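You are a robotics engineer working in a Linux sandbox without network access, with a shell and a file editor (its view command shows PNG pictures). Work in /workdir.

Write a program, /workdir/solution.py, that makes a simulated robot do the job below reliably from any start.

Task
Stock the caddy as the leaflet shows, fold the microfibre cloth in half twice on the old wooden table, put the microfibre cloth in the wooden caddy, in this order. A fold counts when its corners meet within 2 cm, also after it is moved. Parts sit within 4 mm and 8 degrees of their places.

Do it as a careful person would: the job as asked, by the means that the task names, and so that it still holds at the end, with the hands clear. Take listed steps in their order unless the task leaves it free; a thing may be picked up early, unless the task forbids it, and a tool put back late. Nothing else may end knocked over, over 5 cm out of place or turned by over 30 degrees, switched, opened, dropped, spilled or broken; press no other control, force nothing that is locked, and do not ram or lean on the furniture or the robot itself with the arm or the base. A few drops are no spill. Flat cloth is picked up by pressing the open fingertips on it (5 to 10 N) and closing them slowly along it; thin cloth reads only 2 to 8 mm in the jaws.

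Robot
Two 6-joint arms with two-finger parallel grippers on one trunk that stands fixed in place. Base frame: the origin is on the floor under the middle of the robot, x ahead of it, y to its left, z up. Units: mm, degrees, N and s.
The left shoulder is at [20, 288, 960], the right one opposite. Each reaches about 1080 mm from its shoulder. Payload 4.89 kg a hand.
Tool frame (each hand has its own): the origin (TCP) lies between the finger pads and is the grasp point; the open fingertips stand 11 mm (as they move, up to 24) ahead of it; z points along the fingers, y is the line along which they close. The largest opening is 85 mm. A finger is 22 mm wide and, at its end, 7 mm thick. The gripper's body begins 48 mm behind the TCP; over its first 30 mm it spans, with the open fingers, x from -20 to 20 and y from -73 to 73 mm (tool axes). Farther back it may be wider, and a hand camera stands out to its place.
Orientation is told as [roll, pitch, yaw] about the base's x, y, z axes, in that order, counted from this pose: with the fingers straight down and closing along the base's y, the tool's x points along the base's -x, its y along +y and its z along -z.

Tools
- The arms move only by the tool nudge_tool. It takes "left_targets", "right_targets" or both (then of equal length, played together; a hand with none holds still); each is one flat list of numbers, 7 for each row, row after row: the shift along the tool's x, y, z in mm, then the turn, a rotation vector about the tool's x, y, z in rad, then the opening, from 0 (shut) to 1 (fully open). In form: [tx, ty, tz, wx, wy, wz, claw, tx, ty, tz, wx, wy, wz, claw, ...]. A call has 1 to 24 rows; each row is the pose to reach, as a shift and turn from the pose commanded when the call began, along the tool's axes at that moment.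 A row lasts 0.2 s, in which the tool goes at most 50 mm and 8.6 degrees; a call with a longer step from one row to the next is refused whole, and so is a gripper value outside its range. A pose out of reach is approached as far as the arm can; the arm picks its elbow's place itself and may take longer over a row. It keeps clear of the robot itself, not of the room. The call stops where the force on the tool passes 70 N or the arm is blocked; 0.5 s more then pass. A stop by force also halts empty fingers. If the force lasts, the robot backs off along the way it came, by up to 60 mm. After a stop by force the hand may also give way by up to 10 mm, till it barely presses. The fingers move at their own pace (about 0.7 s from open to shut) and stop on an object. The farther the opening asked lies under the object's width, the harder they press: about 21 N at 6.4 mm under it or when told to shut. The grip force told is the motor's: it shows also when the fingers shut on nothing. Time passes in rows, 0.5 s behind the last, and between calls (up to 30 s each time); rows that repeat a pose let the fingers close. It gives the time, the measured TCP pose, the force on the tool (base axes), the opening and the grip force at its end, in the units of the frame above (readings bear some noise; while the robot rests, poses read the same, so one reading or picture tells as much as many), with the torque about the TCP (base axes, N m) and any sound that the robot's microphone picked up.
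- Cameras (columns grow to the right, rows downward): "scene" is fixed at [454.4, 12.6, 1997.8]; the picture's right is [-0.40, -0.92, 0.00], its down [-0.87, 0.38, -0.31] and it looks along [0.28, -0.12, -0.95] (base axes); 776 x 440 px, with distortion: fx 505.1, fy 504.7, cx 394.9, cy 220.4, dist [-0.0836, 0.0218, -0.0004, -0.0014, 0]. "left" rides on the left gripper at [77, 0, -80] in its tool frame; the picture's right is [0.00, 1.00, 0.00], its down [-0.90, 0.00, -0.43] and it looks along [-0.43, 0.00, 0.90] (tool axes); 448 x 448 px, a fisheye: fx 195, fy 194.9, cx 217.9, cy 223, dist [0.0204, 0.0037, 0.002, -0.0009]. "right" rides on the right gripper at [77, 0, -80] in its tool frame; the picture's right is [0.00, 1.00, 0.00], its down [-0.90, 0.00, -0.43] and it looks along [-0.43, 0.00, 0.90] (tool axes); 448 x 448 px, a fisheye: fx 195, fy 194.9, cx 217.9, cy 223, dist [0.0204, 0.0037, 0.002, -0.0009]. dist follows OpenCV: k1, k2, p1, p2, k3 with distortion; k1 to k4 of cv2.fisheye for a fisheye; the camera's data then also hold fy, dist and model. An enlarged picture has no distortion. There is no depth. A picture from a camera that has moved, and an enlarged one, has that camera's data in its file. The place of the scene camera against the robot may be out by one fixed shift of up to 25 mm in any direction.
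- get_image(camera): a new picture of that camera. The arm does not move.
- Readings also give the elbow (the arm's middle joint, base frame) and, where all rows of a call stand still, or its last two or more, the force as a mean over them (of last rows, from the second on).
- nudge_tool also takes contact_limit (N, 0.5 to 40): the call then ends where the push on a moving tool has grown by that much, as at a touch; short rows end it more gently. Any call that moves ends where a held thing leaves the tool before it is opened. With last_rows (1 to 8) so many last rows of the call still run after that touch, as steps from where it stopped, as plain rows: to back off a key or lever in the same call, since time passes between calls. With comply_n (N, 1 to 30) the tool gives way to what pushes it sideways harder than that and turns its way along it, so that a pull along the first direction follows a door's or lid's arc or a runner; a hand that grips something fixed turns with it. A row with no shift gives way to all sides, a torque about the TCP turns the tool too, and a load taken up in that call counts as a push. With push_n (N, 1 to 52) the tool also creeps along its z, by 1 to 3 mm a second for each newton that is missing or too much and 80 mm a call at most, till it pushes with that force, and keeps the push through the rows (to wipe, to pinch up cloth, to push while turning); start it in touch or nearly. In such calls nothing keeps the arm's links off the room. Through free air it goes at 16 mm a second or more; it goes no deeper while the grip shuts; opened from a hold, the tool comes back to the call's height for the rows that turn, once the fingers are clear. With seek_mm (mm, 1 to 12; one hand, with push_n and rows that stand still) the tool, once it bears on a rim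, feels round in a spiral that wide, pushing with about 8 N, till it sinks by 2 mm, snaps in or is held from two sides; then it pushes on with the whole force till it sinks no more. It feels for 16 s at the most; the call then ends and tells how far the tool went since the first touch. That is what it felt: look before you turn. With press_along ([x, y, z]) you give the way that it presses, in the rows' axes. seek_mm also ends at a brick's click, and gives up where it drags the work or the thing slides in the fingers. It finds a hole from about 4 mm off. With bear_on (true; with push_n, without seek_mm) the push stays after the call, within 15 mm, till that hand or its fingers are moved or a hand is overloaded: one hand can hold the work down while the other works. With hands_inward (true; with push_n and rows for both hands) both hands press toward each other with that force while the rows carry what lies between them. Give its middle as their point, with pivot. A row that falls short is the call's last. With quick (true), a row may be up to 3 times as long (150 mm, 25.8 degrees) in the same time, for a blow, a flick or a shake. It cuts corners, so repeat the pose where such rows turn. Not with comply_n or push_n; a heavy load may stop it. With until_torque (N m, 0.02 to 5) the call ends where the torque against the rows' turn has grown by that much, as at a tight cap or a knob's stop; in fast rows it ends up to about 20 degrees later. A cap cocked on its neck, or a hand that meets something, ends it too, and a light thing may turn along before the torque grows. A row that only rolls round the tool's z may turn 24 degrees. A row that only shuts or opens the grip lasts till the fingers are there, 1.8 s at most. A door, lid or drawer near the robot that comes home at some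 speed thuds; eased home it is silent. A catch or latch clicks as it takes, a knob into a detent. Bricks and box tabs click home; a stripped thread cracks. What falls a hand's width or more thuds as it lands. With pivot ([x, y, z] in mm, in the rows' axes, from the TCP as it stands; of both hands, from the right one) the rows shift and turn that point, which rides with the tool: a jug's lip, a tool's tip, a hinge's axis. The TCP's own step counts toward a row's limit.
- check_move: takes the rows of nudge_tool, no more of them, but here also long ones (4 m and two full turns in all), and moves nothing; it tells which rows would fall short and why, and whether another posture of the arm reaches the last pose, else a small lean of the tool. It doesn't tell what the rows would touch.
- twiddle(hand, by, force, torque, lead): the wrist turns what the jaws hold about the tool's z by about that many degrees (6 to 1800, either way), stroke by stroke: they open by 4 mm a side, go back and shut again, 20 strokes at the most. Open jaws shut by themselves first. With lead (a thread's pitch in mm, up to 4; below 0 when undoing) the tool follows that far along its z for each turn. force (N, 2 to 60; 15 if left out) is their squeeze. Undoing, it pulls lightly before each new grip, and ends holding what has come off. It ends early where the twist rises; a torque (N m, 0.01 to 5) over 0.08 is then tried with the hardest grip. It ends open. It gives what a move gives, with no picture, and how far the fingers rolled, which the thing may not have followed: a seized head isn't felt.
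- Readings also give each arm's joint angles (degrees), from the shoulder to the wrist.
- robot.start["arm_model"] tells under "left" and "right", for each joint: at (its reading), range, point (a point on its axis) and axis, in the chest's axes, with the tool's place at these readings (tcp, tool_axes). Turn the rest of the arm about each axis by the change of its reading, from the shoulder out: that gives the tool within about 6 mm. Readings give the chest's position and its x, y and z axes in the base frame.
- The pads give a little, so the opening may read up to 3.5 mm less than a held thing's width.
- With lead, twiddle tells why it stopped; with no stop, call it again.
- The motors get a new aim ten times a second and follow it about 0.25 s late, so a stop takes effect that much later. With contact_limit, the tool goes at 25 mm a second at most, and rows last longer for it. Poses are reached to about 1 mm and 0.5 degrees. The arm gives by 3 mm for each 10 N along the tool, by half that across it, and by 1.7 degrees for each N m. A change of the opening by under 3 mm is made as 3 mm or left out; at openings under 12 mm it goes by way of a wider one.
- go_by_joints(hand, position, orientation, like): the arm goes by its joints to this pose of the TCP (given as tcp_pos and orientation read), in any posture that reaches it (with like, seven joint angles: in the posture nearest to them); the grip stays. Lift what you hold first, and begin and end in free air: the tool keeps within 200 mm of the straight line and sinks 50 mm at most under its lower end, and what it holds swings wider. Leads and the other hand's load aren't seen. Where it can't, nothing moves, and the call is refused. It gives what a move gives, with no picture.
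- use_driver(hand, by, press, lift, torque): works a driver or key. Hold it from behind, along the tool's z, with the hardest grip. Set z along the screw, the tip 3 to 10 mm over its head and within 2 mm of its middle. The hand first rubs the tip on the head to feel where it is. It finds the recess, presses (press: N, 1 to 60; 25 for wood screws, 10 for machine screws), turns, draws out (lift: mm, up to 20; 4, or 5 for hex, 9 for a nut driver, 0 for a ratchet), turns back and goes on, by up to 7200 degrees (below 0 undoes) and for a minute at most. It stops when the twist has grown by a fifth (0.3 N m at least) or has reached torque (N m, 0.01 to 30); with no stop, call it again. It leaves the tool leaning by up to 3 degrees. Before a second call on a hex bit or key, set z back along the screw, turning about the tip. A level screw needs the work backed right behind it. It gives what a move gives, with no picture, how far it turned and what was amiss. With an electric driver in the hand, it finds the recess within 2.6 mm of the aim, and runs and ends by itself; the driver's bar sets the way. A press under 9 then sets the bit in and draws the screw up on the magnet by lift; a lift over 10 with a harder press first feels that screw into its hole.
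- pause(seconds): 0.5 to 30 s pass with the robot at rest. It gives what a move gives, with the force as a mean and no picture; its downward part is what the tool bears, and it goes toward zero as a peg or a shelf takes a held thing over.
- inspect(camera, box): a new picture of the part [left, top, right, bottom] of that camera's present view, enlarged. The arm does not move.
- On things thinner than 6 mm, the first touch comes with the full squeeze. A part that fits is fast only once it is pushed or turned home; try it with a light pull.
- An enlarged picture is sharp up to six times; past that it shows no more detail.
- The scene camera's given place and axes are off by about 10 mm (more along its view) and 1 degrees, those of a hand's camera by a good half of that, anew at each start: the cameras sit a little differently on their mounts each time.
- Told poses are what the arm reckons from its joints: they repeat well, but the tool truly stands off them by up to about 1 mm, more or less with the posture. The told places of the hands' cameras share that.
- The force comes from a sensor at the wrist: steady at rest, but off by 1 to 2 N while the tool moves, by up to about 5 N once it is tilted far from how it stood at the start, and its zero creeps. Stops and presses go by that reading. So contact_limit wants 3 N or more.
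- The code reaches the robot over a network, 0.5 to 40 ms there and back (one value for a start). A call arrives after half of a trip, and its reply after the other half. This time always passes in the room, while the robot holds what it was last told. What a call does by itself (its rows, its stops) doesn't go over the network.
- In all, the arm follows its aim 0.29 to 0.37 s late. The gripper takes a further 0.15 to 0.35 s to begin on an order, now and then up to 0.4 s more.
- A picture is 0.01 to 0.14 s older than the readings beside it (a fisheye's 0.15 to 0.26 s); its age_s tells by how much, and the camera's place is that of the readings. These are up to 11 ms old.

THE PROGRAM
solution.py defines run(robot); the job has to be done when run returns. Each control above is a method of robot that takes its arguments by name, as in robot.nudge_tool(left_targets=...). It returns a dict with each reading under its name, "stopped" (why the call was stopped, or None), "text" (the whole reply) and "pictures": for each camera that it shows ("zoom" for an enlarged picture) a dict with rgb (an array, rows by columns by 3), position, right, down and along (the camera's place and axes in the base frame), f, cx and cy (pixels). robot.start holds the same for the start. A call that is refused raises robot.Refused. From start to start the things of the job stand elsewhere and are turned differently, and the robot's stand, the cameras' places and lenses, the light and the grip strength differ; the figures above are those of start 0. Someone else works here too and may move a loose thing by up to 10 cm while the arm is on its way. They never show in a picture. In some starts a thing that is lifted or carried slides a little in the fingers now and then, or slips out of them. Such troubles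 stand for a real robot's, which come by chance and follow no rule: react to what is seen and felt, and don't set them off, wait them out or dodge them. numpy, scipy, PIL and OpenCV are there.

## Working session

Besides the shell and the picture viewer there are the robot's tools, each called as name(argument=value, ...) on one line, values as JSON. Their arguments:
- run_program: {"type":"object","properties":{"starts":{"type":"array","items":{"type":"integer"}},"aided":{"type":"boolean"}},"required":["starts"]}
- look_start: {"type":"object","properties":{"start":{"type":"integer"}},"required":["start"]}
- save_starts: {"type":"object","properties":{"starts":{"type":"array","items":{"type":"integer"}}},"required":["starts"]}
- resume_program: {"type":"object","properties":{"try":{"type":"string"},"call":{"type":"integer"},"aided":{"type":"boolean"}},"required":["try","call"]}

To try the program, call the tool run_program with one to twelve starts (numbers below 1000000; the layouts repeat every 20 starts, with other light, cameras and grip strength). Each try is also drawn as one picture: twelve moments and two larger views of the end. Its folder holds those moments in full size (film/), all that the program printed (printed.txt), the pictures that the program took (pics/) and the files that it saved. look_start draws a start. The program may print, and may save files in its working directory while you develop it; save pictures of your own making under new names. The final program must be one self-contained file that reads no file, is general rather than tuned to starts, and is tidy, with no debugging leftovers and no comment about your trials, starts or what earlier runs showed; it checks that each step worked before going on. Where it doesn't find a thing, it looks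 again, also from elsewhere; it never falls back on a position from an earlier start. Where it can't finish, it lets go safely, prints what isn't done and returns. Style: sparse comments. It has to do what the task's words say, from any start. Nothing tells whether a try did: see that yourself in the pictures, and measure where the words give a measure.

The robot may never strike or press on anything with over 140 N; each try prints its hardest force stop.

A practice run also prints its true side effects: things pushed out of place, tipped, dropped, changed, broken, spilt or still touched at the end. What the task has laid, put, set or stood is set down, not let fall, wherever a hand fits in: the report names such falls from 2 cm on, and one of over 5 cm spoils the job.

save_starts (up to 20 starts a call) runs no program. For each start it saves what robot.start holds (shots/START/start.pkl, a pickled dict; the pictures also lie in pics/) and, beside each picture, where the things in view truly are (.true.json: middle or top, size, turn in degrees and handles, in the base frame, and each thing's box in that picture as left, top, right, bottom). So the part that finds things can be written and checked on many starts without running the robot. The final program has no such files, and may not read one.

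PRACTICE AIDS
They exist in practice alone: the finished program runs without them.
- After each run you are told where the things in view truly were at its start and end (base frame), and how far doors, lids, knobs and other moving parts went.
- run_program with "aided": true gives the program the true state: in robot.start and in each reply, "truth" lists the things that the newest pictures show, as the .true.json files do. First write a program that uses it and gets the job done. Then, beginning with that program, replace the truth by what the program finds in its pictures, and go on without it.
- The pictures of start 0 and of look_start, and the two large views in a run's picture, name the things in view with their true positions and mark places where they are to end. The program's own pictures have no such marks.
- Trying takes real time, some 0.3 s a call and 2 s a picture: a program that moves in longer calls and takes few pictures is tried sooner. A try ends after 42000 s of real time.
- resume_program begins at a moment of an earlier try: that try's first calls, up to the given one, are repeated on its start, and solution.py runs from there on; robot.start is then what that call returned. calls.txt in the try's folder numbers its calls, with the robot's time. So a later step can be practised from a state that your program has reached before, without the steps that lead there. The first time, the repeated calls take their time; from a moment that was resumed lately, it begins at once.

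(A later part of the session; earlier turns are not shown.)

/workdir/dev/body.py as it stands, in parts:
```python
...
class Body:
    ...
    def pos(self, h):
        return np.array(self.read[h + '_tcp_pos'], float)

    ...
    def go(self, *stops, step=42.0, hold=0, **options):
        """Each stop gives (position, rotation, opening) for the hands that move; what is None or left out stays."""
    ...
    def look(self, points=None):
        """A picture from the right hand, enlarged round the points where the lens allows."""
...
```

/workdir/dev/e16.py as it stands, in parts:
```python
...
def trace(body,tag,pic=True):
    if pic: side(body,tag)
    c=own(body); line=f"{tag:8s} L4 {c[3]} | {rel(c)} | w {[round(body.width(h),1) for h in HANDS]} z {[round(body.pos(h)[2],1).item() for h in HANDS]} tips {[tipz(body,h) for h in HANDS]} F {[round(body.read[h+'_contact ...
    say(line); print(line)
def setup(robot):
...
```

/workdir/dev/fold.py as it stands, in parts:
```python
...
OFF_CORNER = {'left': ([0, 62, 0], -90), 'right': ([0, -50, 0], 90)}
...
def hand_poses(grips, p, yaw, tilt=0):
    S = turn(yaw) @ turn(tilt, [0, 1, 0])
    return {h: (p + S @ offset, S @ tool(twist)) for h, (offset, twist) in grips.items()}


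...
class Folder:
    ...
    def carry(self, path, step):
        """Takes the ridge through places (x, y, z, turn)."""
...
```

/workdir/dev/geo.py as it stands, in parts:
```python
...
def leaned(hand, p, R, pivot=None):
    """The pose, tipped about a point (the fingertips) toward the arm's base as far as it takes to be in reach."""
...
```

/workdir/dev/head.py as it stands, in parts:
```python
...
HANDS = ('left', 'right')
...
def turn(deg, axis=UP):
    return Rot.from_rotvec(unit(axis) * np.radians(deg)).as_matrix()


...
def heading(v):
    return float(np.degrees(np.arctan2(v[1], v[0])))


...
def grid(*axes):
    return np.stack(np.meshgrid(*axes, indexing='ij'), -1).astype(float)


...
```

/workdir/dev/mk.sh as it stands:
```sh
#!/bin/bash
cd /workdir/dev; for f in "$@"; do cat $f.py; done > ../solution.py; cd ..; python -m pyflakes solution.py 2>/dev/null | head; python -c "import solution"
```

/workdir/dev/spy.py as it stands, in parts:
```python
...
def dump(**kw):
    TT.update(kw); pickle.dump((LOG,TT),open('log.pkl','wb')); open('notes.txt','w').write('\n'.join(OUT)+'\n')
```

resume_program(try="040_start361", call=169, aided=true)

```text
start 361: the program ran to its end; ended at 394 s after 30 calls; force stops 0; side effects: none; picture: runs/041_start361/film.png
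truly, at the start (base frame, mm): wooden caddy middle [698.0, -45.0, 765.0], turned -90.0 degrees; orange screw jar middle [534.0, -260.0, 780.0], turned -48.0 degrees; green grease tub middle [734.0, -195.0, 776.0], turned 138.0 degrees; blue cleaner can middle [920.0, -193.0, 806.0], turned 117.0 degrees; yellow oil bottle middle [842.0, -247.0, 801.0], turned -49.0 degrees; small black torch middle [916.0, -115.0, 809.0], turned 91.0 degrees; red round brush middle [605.0, -225.0, 803.0], turned -70.0 degrees; microfibre cloth middle [760.0, 253.0, 753.0], its own corners [[575.0, 400.0, 754.0], [613.0, 79.0, 753.0], [934.0, 111.0, 754.0], [896.0, 432.0, 753.0]], 100% lying open; old wooden table top [890.0, 300.0, 750.0], turned -90.0 degrees; wooden caddy top [643.0, -45.0, 756.0], turned -90.0 degrees
truly, at the end (base frame, mm): wooden caddy middle [698.0, -45.0, 765.0], turned -90.0 degrees; orange screw jar middle [818.0, -103.0, 786.0], turned -49.0 degrees; green grease tub middle [820.0, 13.0, 782.0], turned 138.0 degrees; blue cleaner can middle [774.0, -45.0, 812.0], turned 132.0 degrees; yellow oil bottle middle [766.0, -121.0, 807.0], turned -86.0 degrees; small black torch middle [835.0, -45.0, 815.0], turned 84.0 degrees; red round brush middle [767.0, 32.0, 809.0], turned -138.0 degrees; microfibre cloth middle [648.0, -39.0, 768.0], its own corners [[566.0, -120.0, 768.0], [578.0, -125.0, 777.0], [563.0, -111.0, 759.0], [575.0, -115.0, 764.0]], 27% lying open; old wooden table top [890.0, 300.0, 750.0], turned -90.0 degrees; wooden caddy top [643.0, -45.0, 756.0], turned -90.0 degrees; leaflet middle [1098.0, 178.0, 883.0], turned -100.0 degrees
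truly, parts that move: vice jaw slides from 0 (shut) to 80 (open) mm: 0 at the start, 0 to 0 on the way, 0 at the end; vice screw bar turns from 0 (shut) to 200 (open) degrees: 0 at the start, 0 to 0 on the way, 0 at the end
pinched  L4 [555. 137. 771.] | -5,4,-18 -8,9,-13 -12,5,-8 | w [12.0, 10.9] z [783.0, 780.3] tips ['10.8/8.3', '8.0/5.7'] F [9.9, 10.0]
lifted   L4 [543. 125. 842.] | 30,13,-29 17,4,-9 10,5,-15 | w [11.2, 10.4] z [974.1, 974.4] tips ['200.1/200.1', '200.4/200.4'] F [-0.8, -0.7]
at -233  L4 [ 442. -116.  843.] | 32,13,-30 17,4,-10 7,5,-15 | w [11.2, 10.4] z [975.1, 974.7] tips ['201.1/201.1', '200.7/200.7'] F [-1.0, -0.7]
at -183  L4 [ 457. -121.  716.] | 27,13,-33 15,7,-13 8,5,-17 | w [11.2, 10.4] z [829.8, 830.5] tips ['55.8/55.8', '56.5/56.5'] F [-0.8, -0.1]
at -114  L4 [ 484. -121.  770.] | -10,14,-23 3,9,-11 -5,6,-10 | w [11.2, 10.4] z [822.9, 822.1] tips ['48.9/48.9', '48.1/48.1'] F [-0.4, -0.5]
at -12   L4 [ 577. -122.  776.] | -12,14,-17 1,10,-12 -8,4,-8 | w [11.2, 10.4] z [798.8, 798.5] tips ['24.8/24.8', '24.5/24.5'] F [1.2, 0.4]
opened   L4 [ 574. -124.  776.] | -12,13,-17 1,9,-12 -8,4,-8 | w [34.4, 34.4] z [798.6, 798.4] tips ['26.0/25.6', '25.6/25.6'] F [0.3, -0.3]
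end      L4 [ 578. -125.  777.] | -15,14,-18 -3,10,-13 -12,5,-9 | w [34.4, 34.4] z [919.9, 920.1] tips ['147.3/146.9', '147.4/147.3'] F [-1.1, -0.4]
```

```bash
cd /workdir; ls runs/041_start361/pics | head -40; cat dev/sh.py; cat dev/e17.py
```

```text
205_right.json
205_right.png
206_scene.json
206_scene.png
207_left.json
207_left.png
208_right.json
208_right.png
209_zoom.json
209_zoom.png
210_right.json
210_right.png
213_zoom.json
213_zoom.png
214_right.json
214_right.png
216_zoom.json
216_zoom.png
217_right.json
217_right.png
220_zoom.json
220_zoom.png
221_right.json
221_right.png
223_zoom.json
223_zoom.png
224_right.json
224_right.png
227_zoom.json
227_zoom.png
228_right.json
228_right.png
231_zoom.json
231_zoom.png
232_right.json
232_right.png
234_right.json
234_right.png
"""python dev/sh.py RUN cols width n1 n2 ... -> pics/m.png"""
import cv2,numpy as np,glob,sys
run,cols,w=sys.argv[1],int(sys.argv[2]),int(sys.argv[3]); ims=[]
for n in sys.argv[4:]:
    for f in glob.glob(f'/workdir/runs/{run}/pics/{int(n):03d}_*.png')[:1]:
        im=cv2.resize(cv2.imread(f),(w,w),interpolation=cv2.INTER_AREA); cv2.putText(im,f.split('/')[-1][:-4],(4,18),0,.6,(0,255,255),2); ims.append(im)
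while len(ims)%cols: ims.append(ims[0]*0)
cv2.imwrite('/workdir/pics/m.png',np.vstack([np.hstack(ims[i:i+cols]) for i in range(0,len(ims),cols)]))
LAY=[(730,-178),(698,-45),(631,-246),(668,-184),(690,-135),(678,-143),(722,-184),(748,-131),(687,-43),(632,-157),(647,-142),(634,-137),(648,-145),(654,-130),(731,-183),(641,-94),(661,-150),(696,-102),(766,-142),(762,-96)]
INWARD={'left':([0,62,0],-90),'right':([0,-50,0],90)}
VAR=dict(P=PACK._replace(push=9,grips=INWARD,sinking_rows=5))
def own(body):
    for cam in ('right','left','scene'):
        t=[t for t in body.robot.r.get_image(camera=cam)['truth'] if 'cloth' in t['name']]
        if t: return np.array(t[0]['own_corners'])[[2,3,0,1]]
def rel(c): return ' '.join('%d,%d'%tuple(q[:2]) for q in (c-c[3])[:3])
def side(body,tag,box=(150,175,300,325)):
    TAG[0]=tag; body.robot.inspect(camera='right',box=[float(v) for v in box]); TAG[0]=''
def run(robot):
    robot=Spy(robot); bench=Bench(Body(robot)); body=bench.body
    try:
        bench.survey(); f=Folder(bench); f.bring_to(2)
        k=int(np.argmin([apart(l,bench.caddy.top) for l in LAY]))
        cloth=f.seen[0]; c0=own(body); name='P'
        for j in range(4):
            p,yaw=f.take(cloth,VAR[name]); w=[round(body.width(h)) for h in HANDS]; z=[round(body.pos(h)[2]) for h in HANDS]; side(body,'post')
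            x,y=bench.edge,p[1]
            f.carry([(p[0]-60,y,945,yaw),(x-24,y,945,0)],20); c2=own(body); side(body,'hang')
            f.carry([(x-24,y,850,0),(x+31,y,805,0),(x+71,y,797,0),(x+178,y,792,0)],16); f.near-=[60,0,0]
            f.let_go(); cloth,_=f.find(); c3=own(body)
            say('TRIAL',name,k,j,w,z,'hang',(c2[3,2]-c2[:3,2]).astype(int),'|',rel(c0),'>',rel(c3),'D',(c3-c3[3]-c0+c0[3])[0,:2].astype(int)); c0=c3
    except Exception: say(traceback.format_exc()); print(traceback.format_exc()[-200:])
    dump(fix=body.fix,pose=bench.caddy.pose)
```

```bash
cd /workdir && python dev/sh.py 041_start361 3 440 209 213 220 223 227 231; grep -h TRIAL runs/038_start*/notes.txt | cut -c1-170
```

```text
 71   165 TRIAL P 0 0 [15, 12] [782, 781] hang [12 11 14] | 5,-6 -3,2 -8,3 > 2,-9 -2,-2 -10,3 D [-3 -3]
 92   209 TRIAL P 0 1 [15, 12] [782, 782] hang [17 12 18] | 2,-9 -2,-2 -10,3 > 2,-14 0,-7 -12,3 D [ 0 -5]
112   250 TRIAL P 0 2 [16, 13] [782, 781] hang [13 11 19] | 2,-14 0,-7 -12,3 > 1,-15 0,-7 -12,4 D [-1 -1]
133   295 TRIAL P 0 3 [15, 12] [782, 782] hang [16 11 19] | 1,-15 0,-7 -12,4 > 5,-18 2,-11 -10,3 D [ 4 -3]
 71   174 TRIAL P 1 0 [14, 13] [781, 780] hang [15 14 16] | -3,6 -6,9 -9,1 > -3,5 -5,8 -12,2 D [ 0 -1]
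 91   218 TRIAL P 1 1 [14, 14] [782, 781] hang [16 14 17] | -3,5 -5,8 -12,2 > -2,4 -4,8 -13,3 D [ 1 -1]
111   260 TRIAL P 1 2 [13, 13] [782, 781] hang [12 11 16] | -2,4 -4,8 -13,3 > -1,3 -2,6 -13,4 D [ 1 -1]
131   302 TRIAL P 1 3 [13, 14] [782, 781] hang [12 11 18] | -1,3 -2,6 -13,4 > -1,3 -3,6 -15,4 D [0 0]
 71   170 TRIAL P 2 0 [16, 15] [781, 782] hang [15 11 15] | -4,13 -6,18 -11,5 > -5,11 -6,17 -14,6 D [-1 -2]
 91   213 TRIAL P 2 1 [17, 15] [782, 782] hang [15 12 17] | -5,11 -6,17 -14,6 > -3,10 -4,16 -14,8 D [ 2 -1]
111   256 TRIAL P 2 2 [16, 14] [781, 782] hang [12 11 18] | -3,10 -4,16 -14,8 > -2,11 -4,17 -14,8 D [1 1]
131   298 TRIAL P 2 3 [17, 14] [782, 782] hang [11 10 19] | -2,11 -4,17 -14,8 > -3,10 -5,16 -16,9 D [-1 -1]
 71   163 TRIAL P 3 0 [18, 14] [781, 781] hang [12 14 15] | 3,1 -2,2 -9,-3 > 1,1 -2,2 -11,-1 D [-2  0]
 91   206 TRIAL P 3 1 [18, 15] [781, 781] hang [14 14 18] | 1,1 -2,2 -11,-1 > 0,1 -3,1 -12,-1 D [-1  0]
111   246 TRIAL P 3 2 [16, 14] [781, 782] hang [15 13 18] | 0,1 -3,1 -12,-1 > -1,0 -2,0 -13,-1 D [-1 -1]
131   288 TRIAL P 3 3 [19, 15] [781, 782] hang [14 14 20] | -1,0 -2,0 -13,-1 > -3,0 -4,0 -14,0 D [-2  0]
 71   163 TRIAL P 4 0 [15, 12] [783, 782] hang [13 14 15] | 5,-4 -4,9 -9,3 > 2,-3 -4,10 -10,5 D [-3  1]
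 91   205 TRIAL P 4 1 [15, 12] [783, 782] hang [15 13 14] | 2,-3 -4,10 -10,5 > -1,-2 -4,10 -10,5 D [-3  1]
111   244 TRIAL P 4 2 [15, 14] [783, 782] hang [21 15 19] | -1,-2 -4,10 -10,5 > -6,2 -5,12 -12,7 D [-5  4]
131   286 TRIAL P 4 3 [15, 12] [783, 782] hang [23 17 18] | -6,2 -5,12 -12,7 > -9,4 -8,13 -12,7 D [-3  2]
 71   166 TRIAL P 6 0 [14, 13] [782, 782] hang [10 13 15] | 6,-4 -2,2 -8,-2 > 5,-4 -1,2 -10,-1 D [-1  0]
 91   207 TRIAL P 6 1 [12, 13] [782, 782] hang [14 12 16] | 5,-4 -1,2 -10,-1 > 2,-2 -1,2 -11,0 D [-3  2]
111   250 TRIAL P 6 2 [12, 13] [781, 782] hang [16 11 17] | 2,-2 -1,2 -11,0 > 2,-2 0,1 -11,1 D [0 0]
132   293 TRIAL P 6 3 [12, 13] [782, 781] hang [14 10 17] | 2,-2 0,1 -11,1 > 3,-4 2,-1 -11,1 D [ 1 -2]
 71   178 TRIAL P 7 0 [14, 13] [782, 782] hang [15 13 16] | 2,3 -3,9 -9,2 > -3,1 -5,7 -13,4 D [-5 -2]
 73   171 TRIAL P 8 0 [17, 13] [782, 781] hang [15 15 16] | 2,5 -4,6 -9,-2 > 1,4 -3,6 -11,1 D [-1 -1]
 93   214 TRIAL P 8 1 [18, 13] [782, 782] hang [16 15 18] | 1,4 -3,6 -11,1 > 0,1 -3,4 -12,0 D [-1 -3]
115   260 TRIAL P 8 2 [16, 13] [782, 782] hang [16 14 19] | 0,1 -3,4 -12,0 > 0,-2 -2,1 -13,0 D [ 0 -3]
135   302 TRIAL P 8 3 [15, 14] [782, 782] hang [17 14 21] | 0,-2 -2,1 -13,0 > 1,-4 -1,-1 -14,1 D [ 1 -2]
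 71   176 TRIAL P 9 0 [12, 12] [782, 782] hang [11 15 16] | 6,-4 -3,4 -9,0 > 4,-3 -4,6 -9,0 D [-2  1]
 91   219 TRIAL P 9 1 [12, 12] [782, 782] hang [13 14 16] | 4,-3 -4,6 -9,0 > 1,0 -3,7 -11,2 D [-3  3]
111   263 TRIAL P 9 2 [12, 12] [782, 782] hang [14 13 17] | 1,0 -3,7 -11,2 > 1,1 -2,6 -11,2 D [0 1]
131   307 TRIAL P 9 3 [12, 12] [781, 782] hang [15 13 19] | 1,1 -2,6 -11,2 > 1,1 -1,6 -13,4 D [0 0]
 71   166 TRIAL P 14 0 [16, 13] [783, 782] hang [12 13 13] | 4,-1 -3,10 -9,5 > 2,2 -4,13 -11,6 D [-2  3]
 82   190 TRIAL P 19 0 [12, 13] [782, 783] hang [ 9 11 16] | 7,-3 -1,3 -8,0 > 7,-5 1,2 -10,2 D [ 0 -2]
```

View /workdir/pics/m.png

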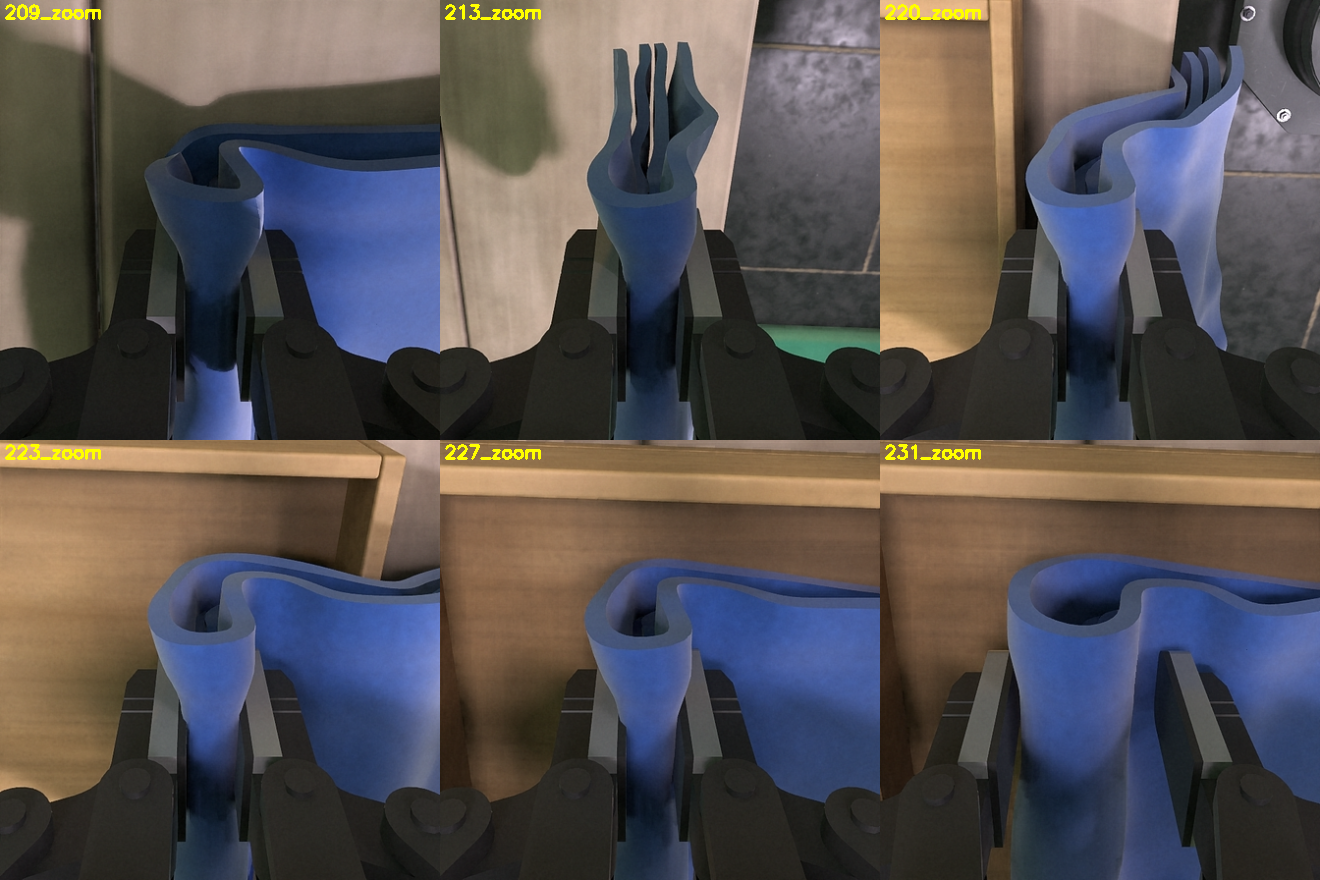

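```bash
cd /workdir && ls runs/040_start361 && sed -n 160,175p runs/040_start361/calls.txt | cut -c1-260; cat runs/040_start361/pics/$(ls runs/040_start361/pics | grep json | tail -1); grep -h -A1 "post\|lifted" runs/03[1-6]_start*/printed.txt | cut -c1-200; cat dev/var.py
```

```text
calls.txt
film
film.png
pics
printed.txt
solution.py
160 343.8 s nudge_tool
161 346.9 s nudge_tool
162 350.5 s nudge_tool
163 350.5 s get_image
164 355.0 s nudge_tool
165 358.2 s nudge_tool
166 360.1 s nudge_tool
167 362.1 s nudge_tool
168 362.1 s get_image
169 371.2 s nudge_tool
170 373.6 s nudge_tool
171 375.2 s nudge_tool
172 378.1 s nudge_tool
173 378.1 s get_image
174 380.0 s nudge_tool
175 381.5 s nudge_tool
{"position": [644.4, -44.1, 1164.9], "right": [0.004, 1.0, -0.0037], "down": [0.9036, -0.0021, 0.4284], "along": [0.4283, -0.0051, -0.9036], "f": 195.0, "cx": 217.9, "cy": 223.0, "fy": 194.9, "dist": [0.0204, 0.0037, 0.002, -0.0009], "model": "fisheye", "age_s": 0.218}post     L4 [546. 109. 771.] | -1,-2,-18 -6,2,-13 -11,-1,-9 | w [12.9, 11.7] z [782.9, 782.3]
lifted   L4 [530.  93. 843.] | 29,10,-30 20,-4,-11 14,1,-16 | w [10.8, 11.1] z [975.0, 975.1]
at -257  L4 [ 448. -270.  844.] | 31,12,-31 24,-1,-11 13,2,-16 | w [10.8, 11.1] z [974.0, 975.5]
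--
post     L4 [545. 111. 771.] | 0,-2,-18 -5,2,-13 -10,-1,-9 | w [12.0, 11.7] z [783.8, 782.6] tips ['11.6/9.1', '10.3/7.9'] F [6.7, 7.7]
lifted   L4 [582. 112. 810.] | 42,11,-31 29,-1,-12 14,1,-16 | w [11.1, 11.1] z [941.7, 941.7] tips ['167.7/167.7', '167.7/167.7'] F [-0.5, -0.2]
--
post     L4 [544. 111. 771.] | -1,-2,-18 -6,2,-13 -11,0,-9 | w [14.7, 14.1] z [781.4, 780.7] tips ['9.5/6.4', '8.8/5.7'] F [16.7, 17.2]
lifted   L4 [583. 113. 803.] | 41,-4,-12 29,-1,-12 13,1,-16 | w [12.0, 12.9] z [936.8, 935.7] tips ['162.8/162.8', '161.7/161.7'] F [-0.3, -0.5]
--
post     L4 [552. 112. 771.] | 0,-2,-18 -5,2,-13 -10,-1,-9 | w [16.5, 16.8] z [783.3, 782.0] tips ['11.6/8.1', '10.3/6.8'] F [7.2, 7.3]
lifted   L4 [566. 112. 827.] | 22,1,-17 15,2,-14 8,2,-17 | w [15.3, 14.7] z [941.9, 941.3] tips ['167.9/167.9', '167.3/167.3'] F [-1.1, -0.6]
--
post     L4 [547. 110. 771.] | -3,-1,-18 -8,3,-13 -12,0,-8 | w [13.5, 11.1] z [778.9, 778.0] tips ['10.8/4.5', '9.4/4.2'] F [9.2, 8.3]
lifted   L4 [589. 113. 808.] | 44,6,-19 29,2,-10 15,2,-14 | w [12.0, 10.8] z [942.5, 941.2] tips ['168.5/168.5', '167.2/167.2'] F [-0.6, -0.7]
--
post     L4 [545. 112. 771.] | -3,-1,-18 -8,3,-13 -13,1,-9 | w [12.0, 13.2] z [783.1, 782.4] tips ['10.9/8.4', '10.4/7.5'] F [7.0, 8.7]
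lifted   L4 [576. 112. 810.] | 47,-4,-18 37,-3,-14 12,1,-18 | w [11.1, 12.3] z [941.3, 940.8] tips ['167.3/167.3', '166.8/166.8'] F [-0.4, -0.2]
PICK=dict(lat=(62,-46),press=3)
```

```bash
cd /workdir && cat dev/geo.py; grep -h TRIAL runs/037_start*/notes.txt | cut -c1-150
```

```text
def tips(width):
    """How far the fingertips stand ahead of the TCP."""
    return float(np.interp(width, [0, 21, 42, 64, 85], [24, 24, 22.1, 17.7, 10.7]))


def hand_boxes(width):
    """Fingers, links, body, wrist and camera as boxes in the tool's frame."""
    w, t = width / 2, tips(width)
    return np.array([[[-12, w, t - 38], [12, w + 8, t]],
                     [[-12, -w - 8, t - 38], [12, -w, t]],
                     [[-20, w + 1, -48], [20, w + 29, t - 36]],
                     [[-20, -w - 29, -48], [20, -w - 1, t - 36]],
                     [[-20, -73, -78], [20, 73, -48]],
                     [[-38, -65, -110], [38, 65, -78]],
                     [[-54, -45, -290], [45, 45, -78]],
                     [[38, -26, -120], [102, 26, -58]]], float)


def underhang(R, width):
    """How far the hand reaches below the TCP."""
    boxes = hand_boxes(width)
    return -np.minimum(boxes[:, 0] * R[2], boxes[:, 1] * R[2]).sum(1).min()


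def wrist(hand, p, R):
    """The two joints behind the hand, the link that leads on from them and the normal of the arm's plane."""
    side = 1 if hand == 'left' else -1
    w = p - 242 * R[:, 2] - BASES[hand]
    a = np.arctan2(w[..., 1], w[..., 0]) + side * np.arcsin(134 / np.maximum(np.hypot(w[..., 0], w[..., 1]), 134))
    across = np.stack([-np.sin(a), np.cos(a), 0 * a], -1)
    link = unit(np.cross(R[:, 2], across))
    return BASES[hand] + w - 100 * link + np.array([0 * across, 134 * side * across]), link, across


def posture(hand, p, R):
    """The arm's spare reach, its wrist roll and its wrist bend (degrees) at a pose of the TCP."""
    joints, link, across = wrist(hand, p, R)
    arm = joints[1] - BASES[hand]
    spare = np.minimum(817 - np.linalg.norm(arm, axis=-1), (arm * np.cross(across, UP)).sum(-1) - 130)
    return spare, np.degrees(np.arctan2(link @ R[:, 1], -link @ R[:, 0])), np.degrees(np.arccos(across @ R[:, 2]))


def reachable(hand, p, R, spare=6):
    left, roll, bend = posture(hand, p, R)
    return (left > spare) & (np.abs(roll) < 164 + 8 * (spare < 4)) & (np.abs(bend - 90) < 62 + 4 * (spare < 4))


def leaned(hand, p, R, pivot=None):
    """The pose, tipped about a point (the fingertips) toward the arm's base as far as it takes to be in reach."""
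    pivot = p + tips(0) * R[:, 2] if pivot is None else pivot
    for angle in range(0, 37, 2):
        S = turn(angle, np.cross(UP, BASES[hand] - p))
        if reachable(hand, pivot + S @ (p - pivot), S @ R):
            break
    return pivot + S @ (p - pivot), S @ R


def clearance(p, R, width, points):
    """Least distance, up to 40, of the right hand and wrist from the points and from just under the table's top."""
    joints = wrist('right', p, R)[0]
    least = min(40.0, p[2] - underhang(R, width) - TABLE + 8, joints[:, 2].min() - 62 - TABLE,
                cdist(joints, points).min() - 62)
    q = (points - p) @ R
    q = q[(np.abs(q[:, 0] - 24) < 120) & (np.abs(q[:, 1]) < 115) & (q[:, 2] < 65)]
    boxes = hand_boxes(width)
    d = np.abs(q[:, None] - boxes.mean(1)) - (boxes[:, 1] - boxes[:, 0]) / 2
    return (np.linalg.norm(np.maximum(d, 0), axis=2) + np.minimum(d.max(2), 0)).min(initial=least)


def way(hand, p0, R0, p1, R1):
    """A straight move that turns about the upright the way the wrist allows: pose(t), length, angle."""
    q = Rot.from_matrix(R1 @ R0.T).as_quat()
    twist = (np.degrees(2 * np.arctan2(q[2], q[3])) + 180) % 360 - 180
    wanted = posture(hand, p0, R0)[1] - posture(hand, p1, R1)[1]
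    twist += 360 * np.round((wanted - twist) / 360)
    lean = rotvec(R0.T @ turn(-twist) @ R1)
    shift = np.asarray(p1, float) - p0

    def pose(t):
        return p0 + t * shift, turn(t * twist) @ R0 @ Rot.from_rotvec(t * lean).as_matrix()

    return pose, np.linalg.norm(shift), abs(twist) + np.degrees(np.linalg.norm(lean))


def hand_cloud(width):
    return np.vstack([grid(*(np.linspace(a, b, int((b - a) / 9) + 2) for a, b in box.T)).reshape(-1, 3)
                      for box in hand_boxes(width)])


def lowest_levels(tops, cell, shape):
    """For each cell of a height map, the least height of the shape's origin that keeps it on top."""
    shape = shape[np.argsort(shape[:, 2])]
    offsets, first = np.unique(np.round(shape[:, :2] / cell).astype(int), axis=0, return_index=True)
    pad = np.abs(offsets).max()
    padded, levels = np.pad(tops, pad), np.zeros_like(tops)
    for (i, j), z in zip(offsets + pad, shape[first, 2]):
        np.maximum(levels, padded[i:i + tops.shape[0], j:j + tops.shape[1]] - np.float32(z), out=levels)
    return levels


def cheapest_path(costs, heights, start, end):
    """The indices of the cheapest path through a grid of (turn, x, y); climbing counts as way."""
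    index = np.arange(costs.size).reshape(costs.shape)
    cuts = {-1: (slice(1, None), slice(None, -1)), 0: (slice(None), slice(None)), 1: (slice(None, -1), slice(1, None))}
    weights, rows, columns = [], [], []
    for step in ((1, 0, 0), (0, 1, 0), (0, 0, 1), (0, 1, 1), (0, 1, -1)):
        a, b = zip(*(cuts[s] for s in step))
        weight = (costs[a] + costs[b]) * (np.linalg.norm(step) + np.abs(heights[a] - heights[b]))
        for values, part in ((weights, weight), (rows, index[a]), (columns, index[b])):
            values.append(part[np.isfinite(weight)])
    graph = coo_matrix((np.concatenate(weights), (np.concatenate(rows), np.concatenate(columns))), (costs.size,) * 2)
    before = dijkstra(graph.tocsr(), False, index[end], True)[1]
    path = [index[start]]
    while before[path[-1]] >= 0:
        path.append(before[path[-1]])
    return np.unravel_index(path, costs.shape) if path[-1] == index[end] else None


def route(start, end, shape, points, ground, margin, nearest):
    """Poses that take a shape in the right hand from start to above end, low over the ground and round the points."""
    (p0, R0), (p1, R1) = start, end
    pose, _, angle = way('right', p0, R0, p1, R1)
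    poses = [pose(t) for t in np.linspace(0, 1, int(angle / 10) + 2)]
    cell, low, high = max(4, margin / 2), np.minimum(p0, p1), np.maximum(p0, p1)
    cells = grid(*(np.arange(a - 300, b + 300, cell) for a, b in zip(low[:2], high[:2])), [0])[:, :, 0]

    def index(P):
        steps = np.round((P - cells[0, 0])[..., :2] / cell).astype(int)
        return tuple(np.clip(steps, 0, np.array(cells.shape[:2]) - 1).T)

    tops, k = ground(cells).astype('f4'), 2 * int(margin / cell) + 1
    under = cv2.erode(tops, np.ones((7, 7), 'u1'))
    np.maximum.at(tops, index(points), points[:, 2])
    tops = cv2.dilate(tops, cv2.getStructuringElement(cv2.MORPH_ELLIPSE, (k, k)))
    corner = [min(low[0] - cell, max(nearest, low[0] - 150)), low[1] - 15, 0]
    allowed = ((cells >= corner) & (cells <= high + 120)).all(-1)
    levels, costs = np.zeros((2, len(poses), *tops.shape), 'f4')
    ball = 62 * unit(grid(np.arange(-8, 9), np.arange(-8, 9), [-4]).reshape(-1, 3))
    for i, (p, R) in enumerate(poses):
        joints = [joint - p + ball for joint in wrist('right', p, R)[0]]
        levels[i] = lowest_levels(tops, cell, np.vstack([shape @ R.T, *joints])) + LIFT
        bottom = levels[i] + (shape @ R[2]).min()
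        ok = allowed & (bottom < ABOVE_ALL + 25)
        ok[ok] = reachable('right', cells[ok] + np.outer(levels[i][ok], UP), R, 2)
        costs[i] = np.where(ok, 1 + np.maximum(bottom - under, LIFT) / 6, np.inf)
    path = cheapest_path(costs, levels / cell, (0, *index(p0)), (len(poses) - 1, *index(p1)))
    if path is None:
        return None
    places = np.vstack([p0, cells[path[1:]][1:-1], p1])
    heights = maximum_filter(levels[path], 5, mode='nearest')
    return [(at(places[i], heights[i]), poses[path[0][i]][1]) for i in [*range(0, len(heights) - 1, 2), -1]]
 71   172 TRIAL G 0 0 [12, 11] [781, 781] hang [23 10 17] | 4,-4 -2,2 -10,2 > -11,8 -3,5 -12,4 D [-15  12]
 91   215 TRIAL G 0 1 [12, 10] [781, 782] hang [36 11 20] | -11,8 -3,5 -12,4 > -22,17 -2,6 -15,7 D [-11   9]
111   260 TRIAL G 0 2 [13, 11] [780, 781] hang [49 16 26] | -22,17 -2,6 -15,7 > -36,29 -6,9 -17,8 D [-14  12]
131   301 TRIAL G 0 3 [13, 12] [780, 781] hang [49 15 27] | -36,29 -6,9 -17,8 > -40,30 -8,10 -22,10 D [-4  1]
152   347 TRIAL G 0 4 [12, 13] [780, 780] hang [58 18 30] | -40,30 -8,10 -22,10 > -46,37 -9,12 -23,13 D [-6  7]
 71   171 TRIAL H 1 0 [14, 12] [781, 781] hang [11 11 14] | 6,-5 -2,5 -8,2 > 4,-5 -1,4 -9,3 D [-2  0]
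 91   213 TRIAL H 1 1 [14, 12] [781, 781] hang [13 11 16] | 4,-5 -1,4 -9,3 > 3,-3 1,5 -9,3 D [-1  2]
111   260 TRIAL H 1 2 [16, 12] [781, 781] hang [12 10 16] | 3,-3 1,5 -9,3 > 3,-4 1,3 -10,3 D [ 0 -1]
131   304 TRIAL H 1 3 [13, 12] [781, 781] hang [11  8 16] | 3,-4 1,3 -10,3 > 3,-5 2,2 -11,4 D [ 0 -1]
151   346 TRIAL H 1 4 [13, 13] [781, 781] hang [13  8 17] | 3,-5 2,2 -11,4 > 4,-6 3,0 -11,6 D [ 1 -1]
 71   174 TRIAL K 2 0 [18, 14] [781, 780] hang [14 12 18] | -1,4 -2,-1 -10,-1 > 2,0 -2,-3 -12,-1 D [ 3 -4]
 91   217 TRIAL K 2 1 [17, 15] [781, 780] hang [13 12 21] | 2,0 -2,-3 -12,-1 > 1,0 -2,-5 -15,-1 D [-1  0]
111   262 TRIAL K 2 2 [17, 16] [780, 779] hang [11 10 21] | 1,0 -2,-5 -15,-1 > 0,0 -1,-6 -15,-2 D [-1  0]
131   307 TRIAL K 2 3 [18, 16] [780, 780] hang [11 11 23] | 0,0 -1,-6 -15,-2 > -1,-1 -2,-8 -16,-1 D [-1 -1]
151   349 TRIAL K 2 4 [14, 15] [781, 780] hang [15 10 25] | -1,-1 -2,-8 -16,-1 > -3,-3 -2,-10 -19,0 D [-2 -2]
 71   168 TRIAL G 3 0 [18, 16] [782, 780] hang [22 17 18] | -3,10 -5,8 -9,-1 > -7,7 -8,6 -11,0 D [-4 -3]
 91   213 TRIAL G 3 1 [18, 18] [782, 780] hang [21 18 18] | -7,7 -8,6 -11,0 > -6,8 -7,8 -11,1 D [1 1]
111   256 TRIAL G 3 2 [18, 17] [781, 780] hang [21 17 17] | -6,8 -7,8 -11,1 > -7,8 -8,7 -11,1 D [-1  0]
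131   298 TRIAL G 3 3 [18, 19] [781, 780] hang [21 17 17] | -7,8 -8,7 -11,1 > -6,8 -7,8 -11,2 D [1 0]
151   340 TRIAL G 3 4 [18, 17] [782, 780] hang [23 20 18] | -6,8 -7,8 -11,2 > -6,10 -7,10 -10,3 D [0 2]
 71   172 TRIAL H 4 0 [16, 13] [781, 781] hang [17 14 17] | 1,-1 -4,5 -9,2 > -5,0 -5,6 -11,4 D [-6  1]
 91   214 TRIAL H 4 1 [16, 14] [781, 781] hang [23 25 24] | -5,0 -5,6 -11,4 > -9,3 -10,11 -13,6 D [-4  3]
111   259 TRIAL H 4 2 [17, 15] [781, 781] hang [21 17 20] | -9,3 -10,11 -13,6 > -9,3 -9,9 -14,7 D [0 0]
131   303 TRIAL H 4 3 [15, 15] [781, 781] hang [24 18 22] | -9,3 -9,9 -14,7 > -9,3 -9,9 -14,7 D [0 0]
151   344 TRIAL H 4 4 [16, 15] [782, 781] hang [25 22 24] | -9,3 -9,9 -14,7 > -9,4 -10,12 -15,9 D [0 1]
 73   164 TRIAL K 5 0 [14, 14] [781, 779] hang [13 12 16] | 0,2 -3,5 -8,0 > -4,2 -5,4 -13,2 D [-4  0]
 93   209 TRIAL K 5 1 [14, 13] [781, 779] hang [28 24 23] | -4,2 -5,4 -13,2 > -13,12 -12,12 -14,5 D [-9 10]
113   252 TRIAL K 5 2 [14, 15] [781, 779] hang [25 21 21] | -13,12 -12,12 -14,5 > -13,11 -12,12 -15,6 D [ 0 -1]
133   297 TRIAL K 5 3 [15, 15] [780, 779] hang [29 22 24] | -13,11 -12,12 -15,6 > -17,14 -13,13 -18,8 D [-4  3]
153   340 TRIAL K 5 4 [15, 13] [780, 778] hang [34 23 25] | -17,14 -13,13 -18,8 > -21,16 -14,13 -19,10 D [-4  2]
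 71   165 TRIAL G 6 0 [16, 12] [781, 781] hang [29 11 18] | -1,1 -4,-3 -10,-4 > -18,6 -3,-6 -13,-2 D [-17   5]
 91   208 TRIAL G 6 1 [17, 14] [782, 781] hang [37 20 25] | -18,6 -3,-6 -13,-2 > -22,11 -10,-2 -16,1 D [-4  5]
111   253 TRIAL G 6 2 [18, 14] [783, 781] hang [50 25 27] | -22,11 -10,-2 -16,1 > -36,23 -14,0 -19,3 D [-14  12]
131   298 TRIAL G 6 3 [17, 14] [784, 781] hang [49 21 27] | -36,23 -14,0 -19,3 > -35,19 -12,-3 -20,3 D [ 1 -4]
152   344 TRIAL G 6 4 [18, 13] [782, 781] hang [51 20 27] | -35,19 -12,-3 -20,3 > -38,20 -14,-3 -23,4 D [-3  1]
 71   170 TRIAL H 7 0 [14, 14] [780, 781] hang [18 12 17] | -4,5 -5,2 -12,1 > -3,-1 -4,-2 -15,3 D [ 1 -6]
 71   167 TRIAL K 8 0 [17, 16] [779, 779] hang [14 11 16] | -1,6 -2,2 -10,-2 > -5,7 -6,3 -15,0 D [-4  1]
 91   211 TRIAL K 8 1 [15, 14] [780, 780] hang [29 13 22] | -5,7 -6,3 -15,0 > -16,15 -5,4 -17,4 D [-11   8]
111   258 TRIAL K 8 2 [16, 16] [779, 779] hang [31 15 25] | -16,15 -5,4 -17,4 > -17,14 -6,3 -19,4 D [-1 -1]
131   302 TRIAL K 8 3 [16, 16] [779, 780] hang [31 16 26] | -17,14 -6,3 -19,4 > -17,15 -7,5 -21,6 D [0 1]
151   346 TRIAL K 8 4 [16, 16] [779, 779] hang [31 17 26] | -17,15 -7,5 -21,6 > -18,15 -7,5 -22,7 D [-1  0]
 71   169 TRIAL G 9 0 [13, 11] [780, 780] hang [27 10 15] | 0,2 -4,8 -10,4 > -15,15 -4,11 -11,6 D [-15  13]
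 92   212 TRIAL G 9 1 [12, 12] [781, 781] hang [40 14 18] | -15,15 -4,11 -11,6 > -26,22 -6,11 -13,7 D [-11   7]
112   258 TRIAL G 9 2 [12, 11] [781, 781] hang [52 22 23] | -26,22 -6,11 -13,7 > -39,29 -13,14 -16,8 D [-13   7]
134   303 TRIAL G 9 3 [12, 12] [782, 780] hang [62 28 28] | -39,29 -13,14 -16,8 > -49,32 -19,15 -22,12 D [-10   3]
154   346 TRIAL G 9 4 [12, 13] [782, 780] hang [61 31 31] | -49,32 -19,15 -22,12 > -52,31 -25,17 -27,15 D [-3 -1]
 71   168 TRIAL H 10 0 [17, 14] [780, 781] hang [19 15 16] | -6,2 -6,4 -10,5 > -3,-5 -4,0 -12,6 D [ 3 -7]
 91   213 TRIAL H 10 1 [17, 17] [781, 781] hang [19 15 19] | -3,-5 -4,0 -12,6 > -4,-6 -3,-3 -13,7 D [-1 -1]
111   258 TRIAL H 10 2 [18, 17] [781, 781] hang [18 10 18] | -4,-6 -3,-3 -13,7 > -3,-8 -2,-3 -12,7 D [ 1 -2]
131   302 TRIAL H 10 3 [17, 15] [781, 781] hang [22 14 21] | -3,-8 -2,-3 -12,7 > -5,-9 -2,-4 -12,8 D [-2 -1]
151   344 TRIAL H 10 4 [17, 14] [781, 781] hang [24 13 21] | -5,-9 -2,-4 -12,8 > -9,-8 -4,-3 -16,10 D [-4  1]
 71   178 TRIAL K 11 0 [15, 14] [780, 780] hang [22 17 19] | -3,3 -7,7 -10,2 > -5,1 -6,5 -12,3 D [-2 -2]
 91   221 TRIAL K 11 1 [14, 15] [780, 780] hang [26 20 23] | -5,1 -6,5 -12,3 > -7,0 -8,3 -13,4 D [-2 -1]
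111   265 TRIAL K 11 2 [14, 15] [780, 780] hang [25 20 20] | -7,0 -8,3 -13,4 > -7,-3 -8,1 -12,2 D [ 0 -3]
131   312 TRIAL K 11 3 [14, 16] [780, 780] hang [22 19 21] | -7,-3 -8,1 -12,2 > -8,-3 -8,1 -12,4 D [-1  0]
153   355 TRIAL K 11 4 [15, 17] [780, 779] hang [26 21 21] | -8,-3 -8,1 -12,4 > -11,-4 -11,3 -13,5 D [-3 -1]
```

```bash
cd /workdir && cat > dev/e20.py <<'E'
def tilted(f,p,yaw,tilts):
    out={}
    for h,(q,R) in hand_poses(f.grips,np.array(p,float),yaw).items():
        S=turn(tilts[h],turn(yaw)@[0,1,0]); tip=q+24*R[:,2]
        out[h]=leaned(h,tip+S@(q-tip),S@R)
    return out
def zoom_corner(f,tag):
    body=f.body; c=body.pos('right')+[0,-31,-150]
    TAG[0]=tag; body.look(c+grid([-45,45],[-30,30],[0]).reshape(-1,3)); TAG[0]=''
def run(robot):
    try:
        f,body,_,_=setup(robot); f.grips=OFF_CORNER; body.claw={h:0 for h in HANDS}
        a,b=body.pos('left'),body.pos('right'); p=b+(a-b)*50/112; yaw=heading(a-b)-90
        x,y=f.bench.edge,p[1]
        for tl,tr in ((0,0),(0,-20),(0,-38),(-25,-25),(20,-20),(0,0)):
            T=dict(left=tl,right=tr); go=lambda pts,step:[body.go(tilted(f,q,0,T),step=step) for q in pts]
            q=body.pos('right'); f.carry([(q[0]-60,y,945,0)],20); go([(x-24,y,945)],20); body.robot.pause(seconds=1)
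            zoom_corner(f,f'hang {tl} {tr}'); trace(body,f'hang{tl},{tr}',False)
            go([(x-24,y,850),(x+31,y,805),(x+71,y,797),(x+178,y,792)],16); trace(body,'laid',False)
    except Exception: print(traceback.format_exc()[-600:])
    dump()
E
dev/mk.sh head geo see items scene body bench stock fold spy e16 e20
```

```text
(no output)
```

resume_program(try="040_start361", call=169, aided=true)

```text
start 361: the program ran to its end; ended at 451 s after 65 calls; force stops 0; side effects: rag is still touched; picture: runs/042_start361/film.png
truly, at the start (base frame, mm): wooden caddy middle [698.0, -45.0, 765.0], turned -90.0 degrees; orange screw jar middle [534.0, -260.0, 780.0], turned -48.0 degrees; green grease tub middle [734.0, -195.0, 776.0], turned 138.0 degrees; blue cleaner can middle [920.0, -193.0, 806.0], turned 117.0 degrees; yellow oil bottle middle [842.0, -247.0, 801.0], turned -49.0 degrees; small black torch middle [916.0, -115.0, 809.0], turned 91.0 degrees; red round brush middle [605.0, -225.0, 803.0], turned -70.0 degrees; microfibre cloth middle [760.0, 253.0, 753.0], its own corners [[575.0, 400.0, 754.0], [613.0, 79.0, 753.0], [934.0, 111.0, 754.0], [896.0, 432.0, 753.0]], 100% lying open; old wooden table top [890.0, 300.0, 750.0], turned -90.0 degrees; wooden caddy top [643.0, -45.0, 756.0], turned -90.0 degrees
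truly, at the end (base frame, mm): wooden caddy middle [698.0, -45.0, 765.0], turned -90.0 degrees; orange screw jar middle [818.0, -103.0, 786.0], turned -49.0 degrees; green grease tub middle [820.0, 13.0, 782.0], turned 138.0 degrees; blue cleaner can middle [774.0, -45.0, 812.0], turned 132.0 degrees; yellow oil bottle middle [766.0, -121.0, 807.0], turned -86.0 degrees; small black torch middle [835.0, -45.0, 815.0], turned 84.0 degrees; red round brush middle [767.0, 32.0, 809.0], turned -138.0 degrees; microfibre cloth middle [625.0, 225.0, 766.0], its own corners [[546.0, 151.0, 762.0], [554.0, 145.0, 771.0], [542.0, 156.0, 753.0], [556.0, 150.0, 758.0]], 21% lying open; old wooden table top [890.0, 300.0, 750.0], turned -90.0 degrees; tumbler middle [800.0, 650.0, 796.0], turned -90.0 degrees; leaflet middle [1098.0, 178.0, 883.0], turned -100.0 degrees
hang0,0  L4 [446. 145. 812.] | 32,12,-29 16,4,-9 7,5,-15 | w [11.2, 10.4] z [943.3, 944.0] tips ['169.3/169.3', '170.0/170.0'] F [-1.0, -0.7]
laid     L4 [556. 143. 771.] | -14,14,-18 0,9,-13 -8,5,-8 | w [11.2, 10.4] z [793.2, 792.3] tips ['19.2/19.2', '18.3/18.3'] F [0.8, 0.2]
hang0,-20 L4 [453. 149. 808.] | 26,7,-24 15,0,-6 7,3,-13 | w [11.2, 10.1] z [943.6, 942.7] tips ['169.6/169.6', '171.9/168.4'] F [-1.0, -0.8]
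laid     L4 [559. 141. 771.] | -11,10,-18 2,8,-13 -8,6,-9 | w [11.2, 10.1] z [792.9, 791.3] tips ['18.9/18.9', '20.5/17.0'] F [0.6, 0.3]
hang0,-38 L4 [462. 147. 810.] | 28,4,-19 19,-2,-3 8,4,-12 | w [11.2, 10.1] z [944.1, 942.9] tips ['170.1/170.1', '176.8/170.7'] F [-0.4, -1.0]
laid     L4 [562. 139. 771.] | -7,7,-18 5,5,-12 -7,5,-9 | w [11.2, 10.1] z [792.6, 788.5] tips ['18.6/18.6', '22.7/16.5'] F [0.3, 1.3]
hang-25,-25 L4 [450. 143. 813.] | 32,14,-25 25,6,-9 11,6,-15 | w [11.2, 10.1] z [942.8, 945.0] tips ['173.4/168.7', '175.2/171.0'] F [-0.8, -1.1]
laid     L4 [558. 150. 770.] | -7,22,-17 3,9,-12 -7,6,-9 | w [11.2, 10.1] z [790.4, 790.5] tips ['21.0/16.3', '20.9/16.6'] F [1.1, 0.6]
hang20,-20 L4 [443. 149. 812.] | 37,7,-26 30,0,-8 6,6,-15 | w [10.9, 10.1] z [945.2, 945.9] tips ['174.5/170.8', '174.9/171.6'] F [0.1, -0.7]
laid     L4 [559. 141. 771.] | -9,5,-18 4,2,-12 -9,5,-9 | w [10.9, 10.1] z [789.7, 791.9] tips ['19.1/15.3', '21.1/17.6'] F [0.6, 0.1]
hang0,0  L4 [442. 143. 816.] | 31,11,-33 21,3,-13 8,7,-18 | w [10.9, 10.1] z [944.1, 946.2] tips ['170.1/170.1', '172.2/172.2'] F [-1.5, -0.7]
laid     L4 [554. 145. 771.] | -12,11,-18 2,5,-13 -8,6,-9 | w [10.9, 10.1] z [793.1, 792.5] tips ['19.1/19.1', '18.5/18.5'] F [-0.2, 0.2]
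```

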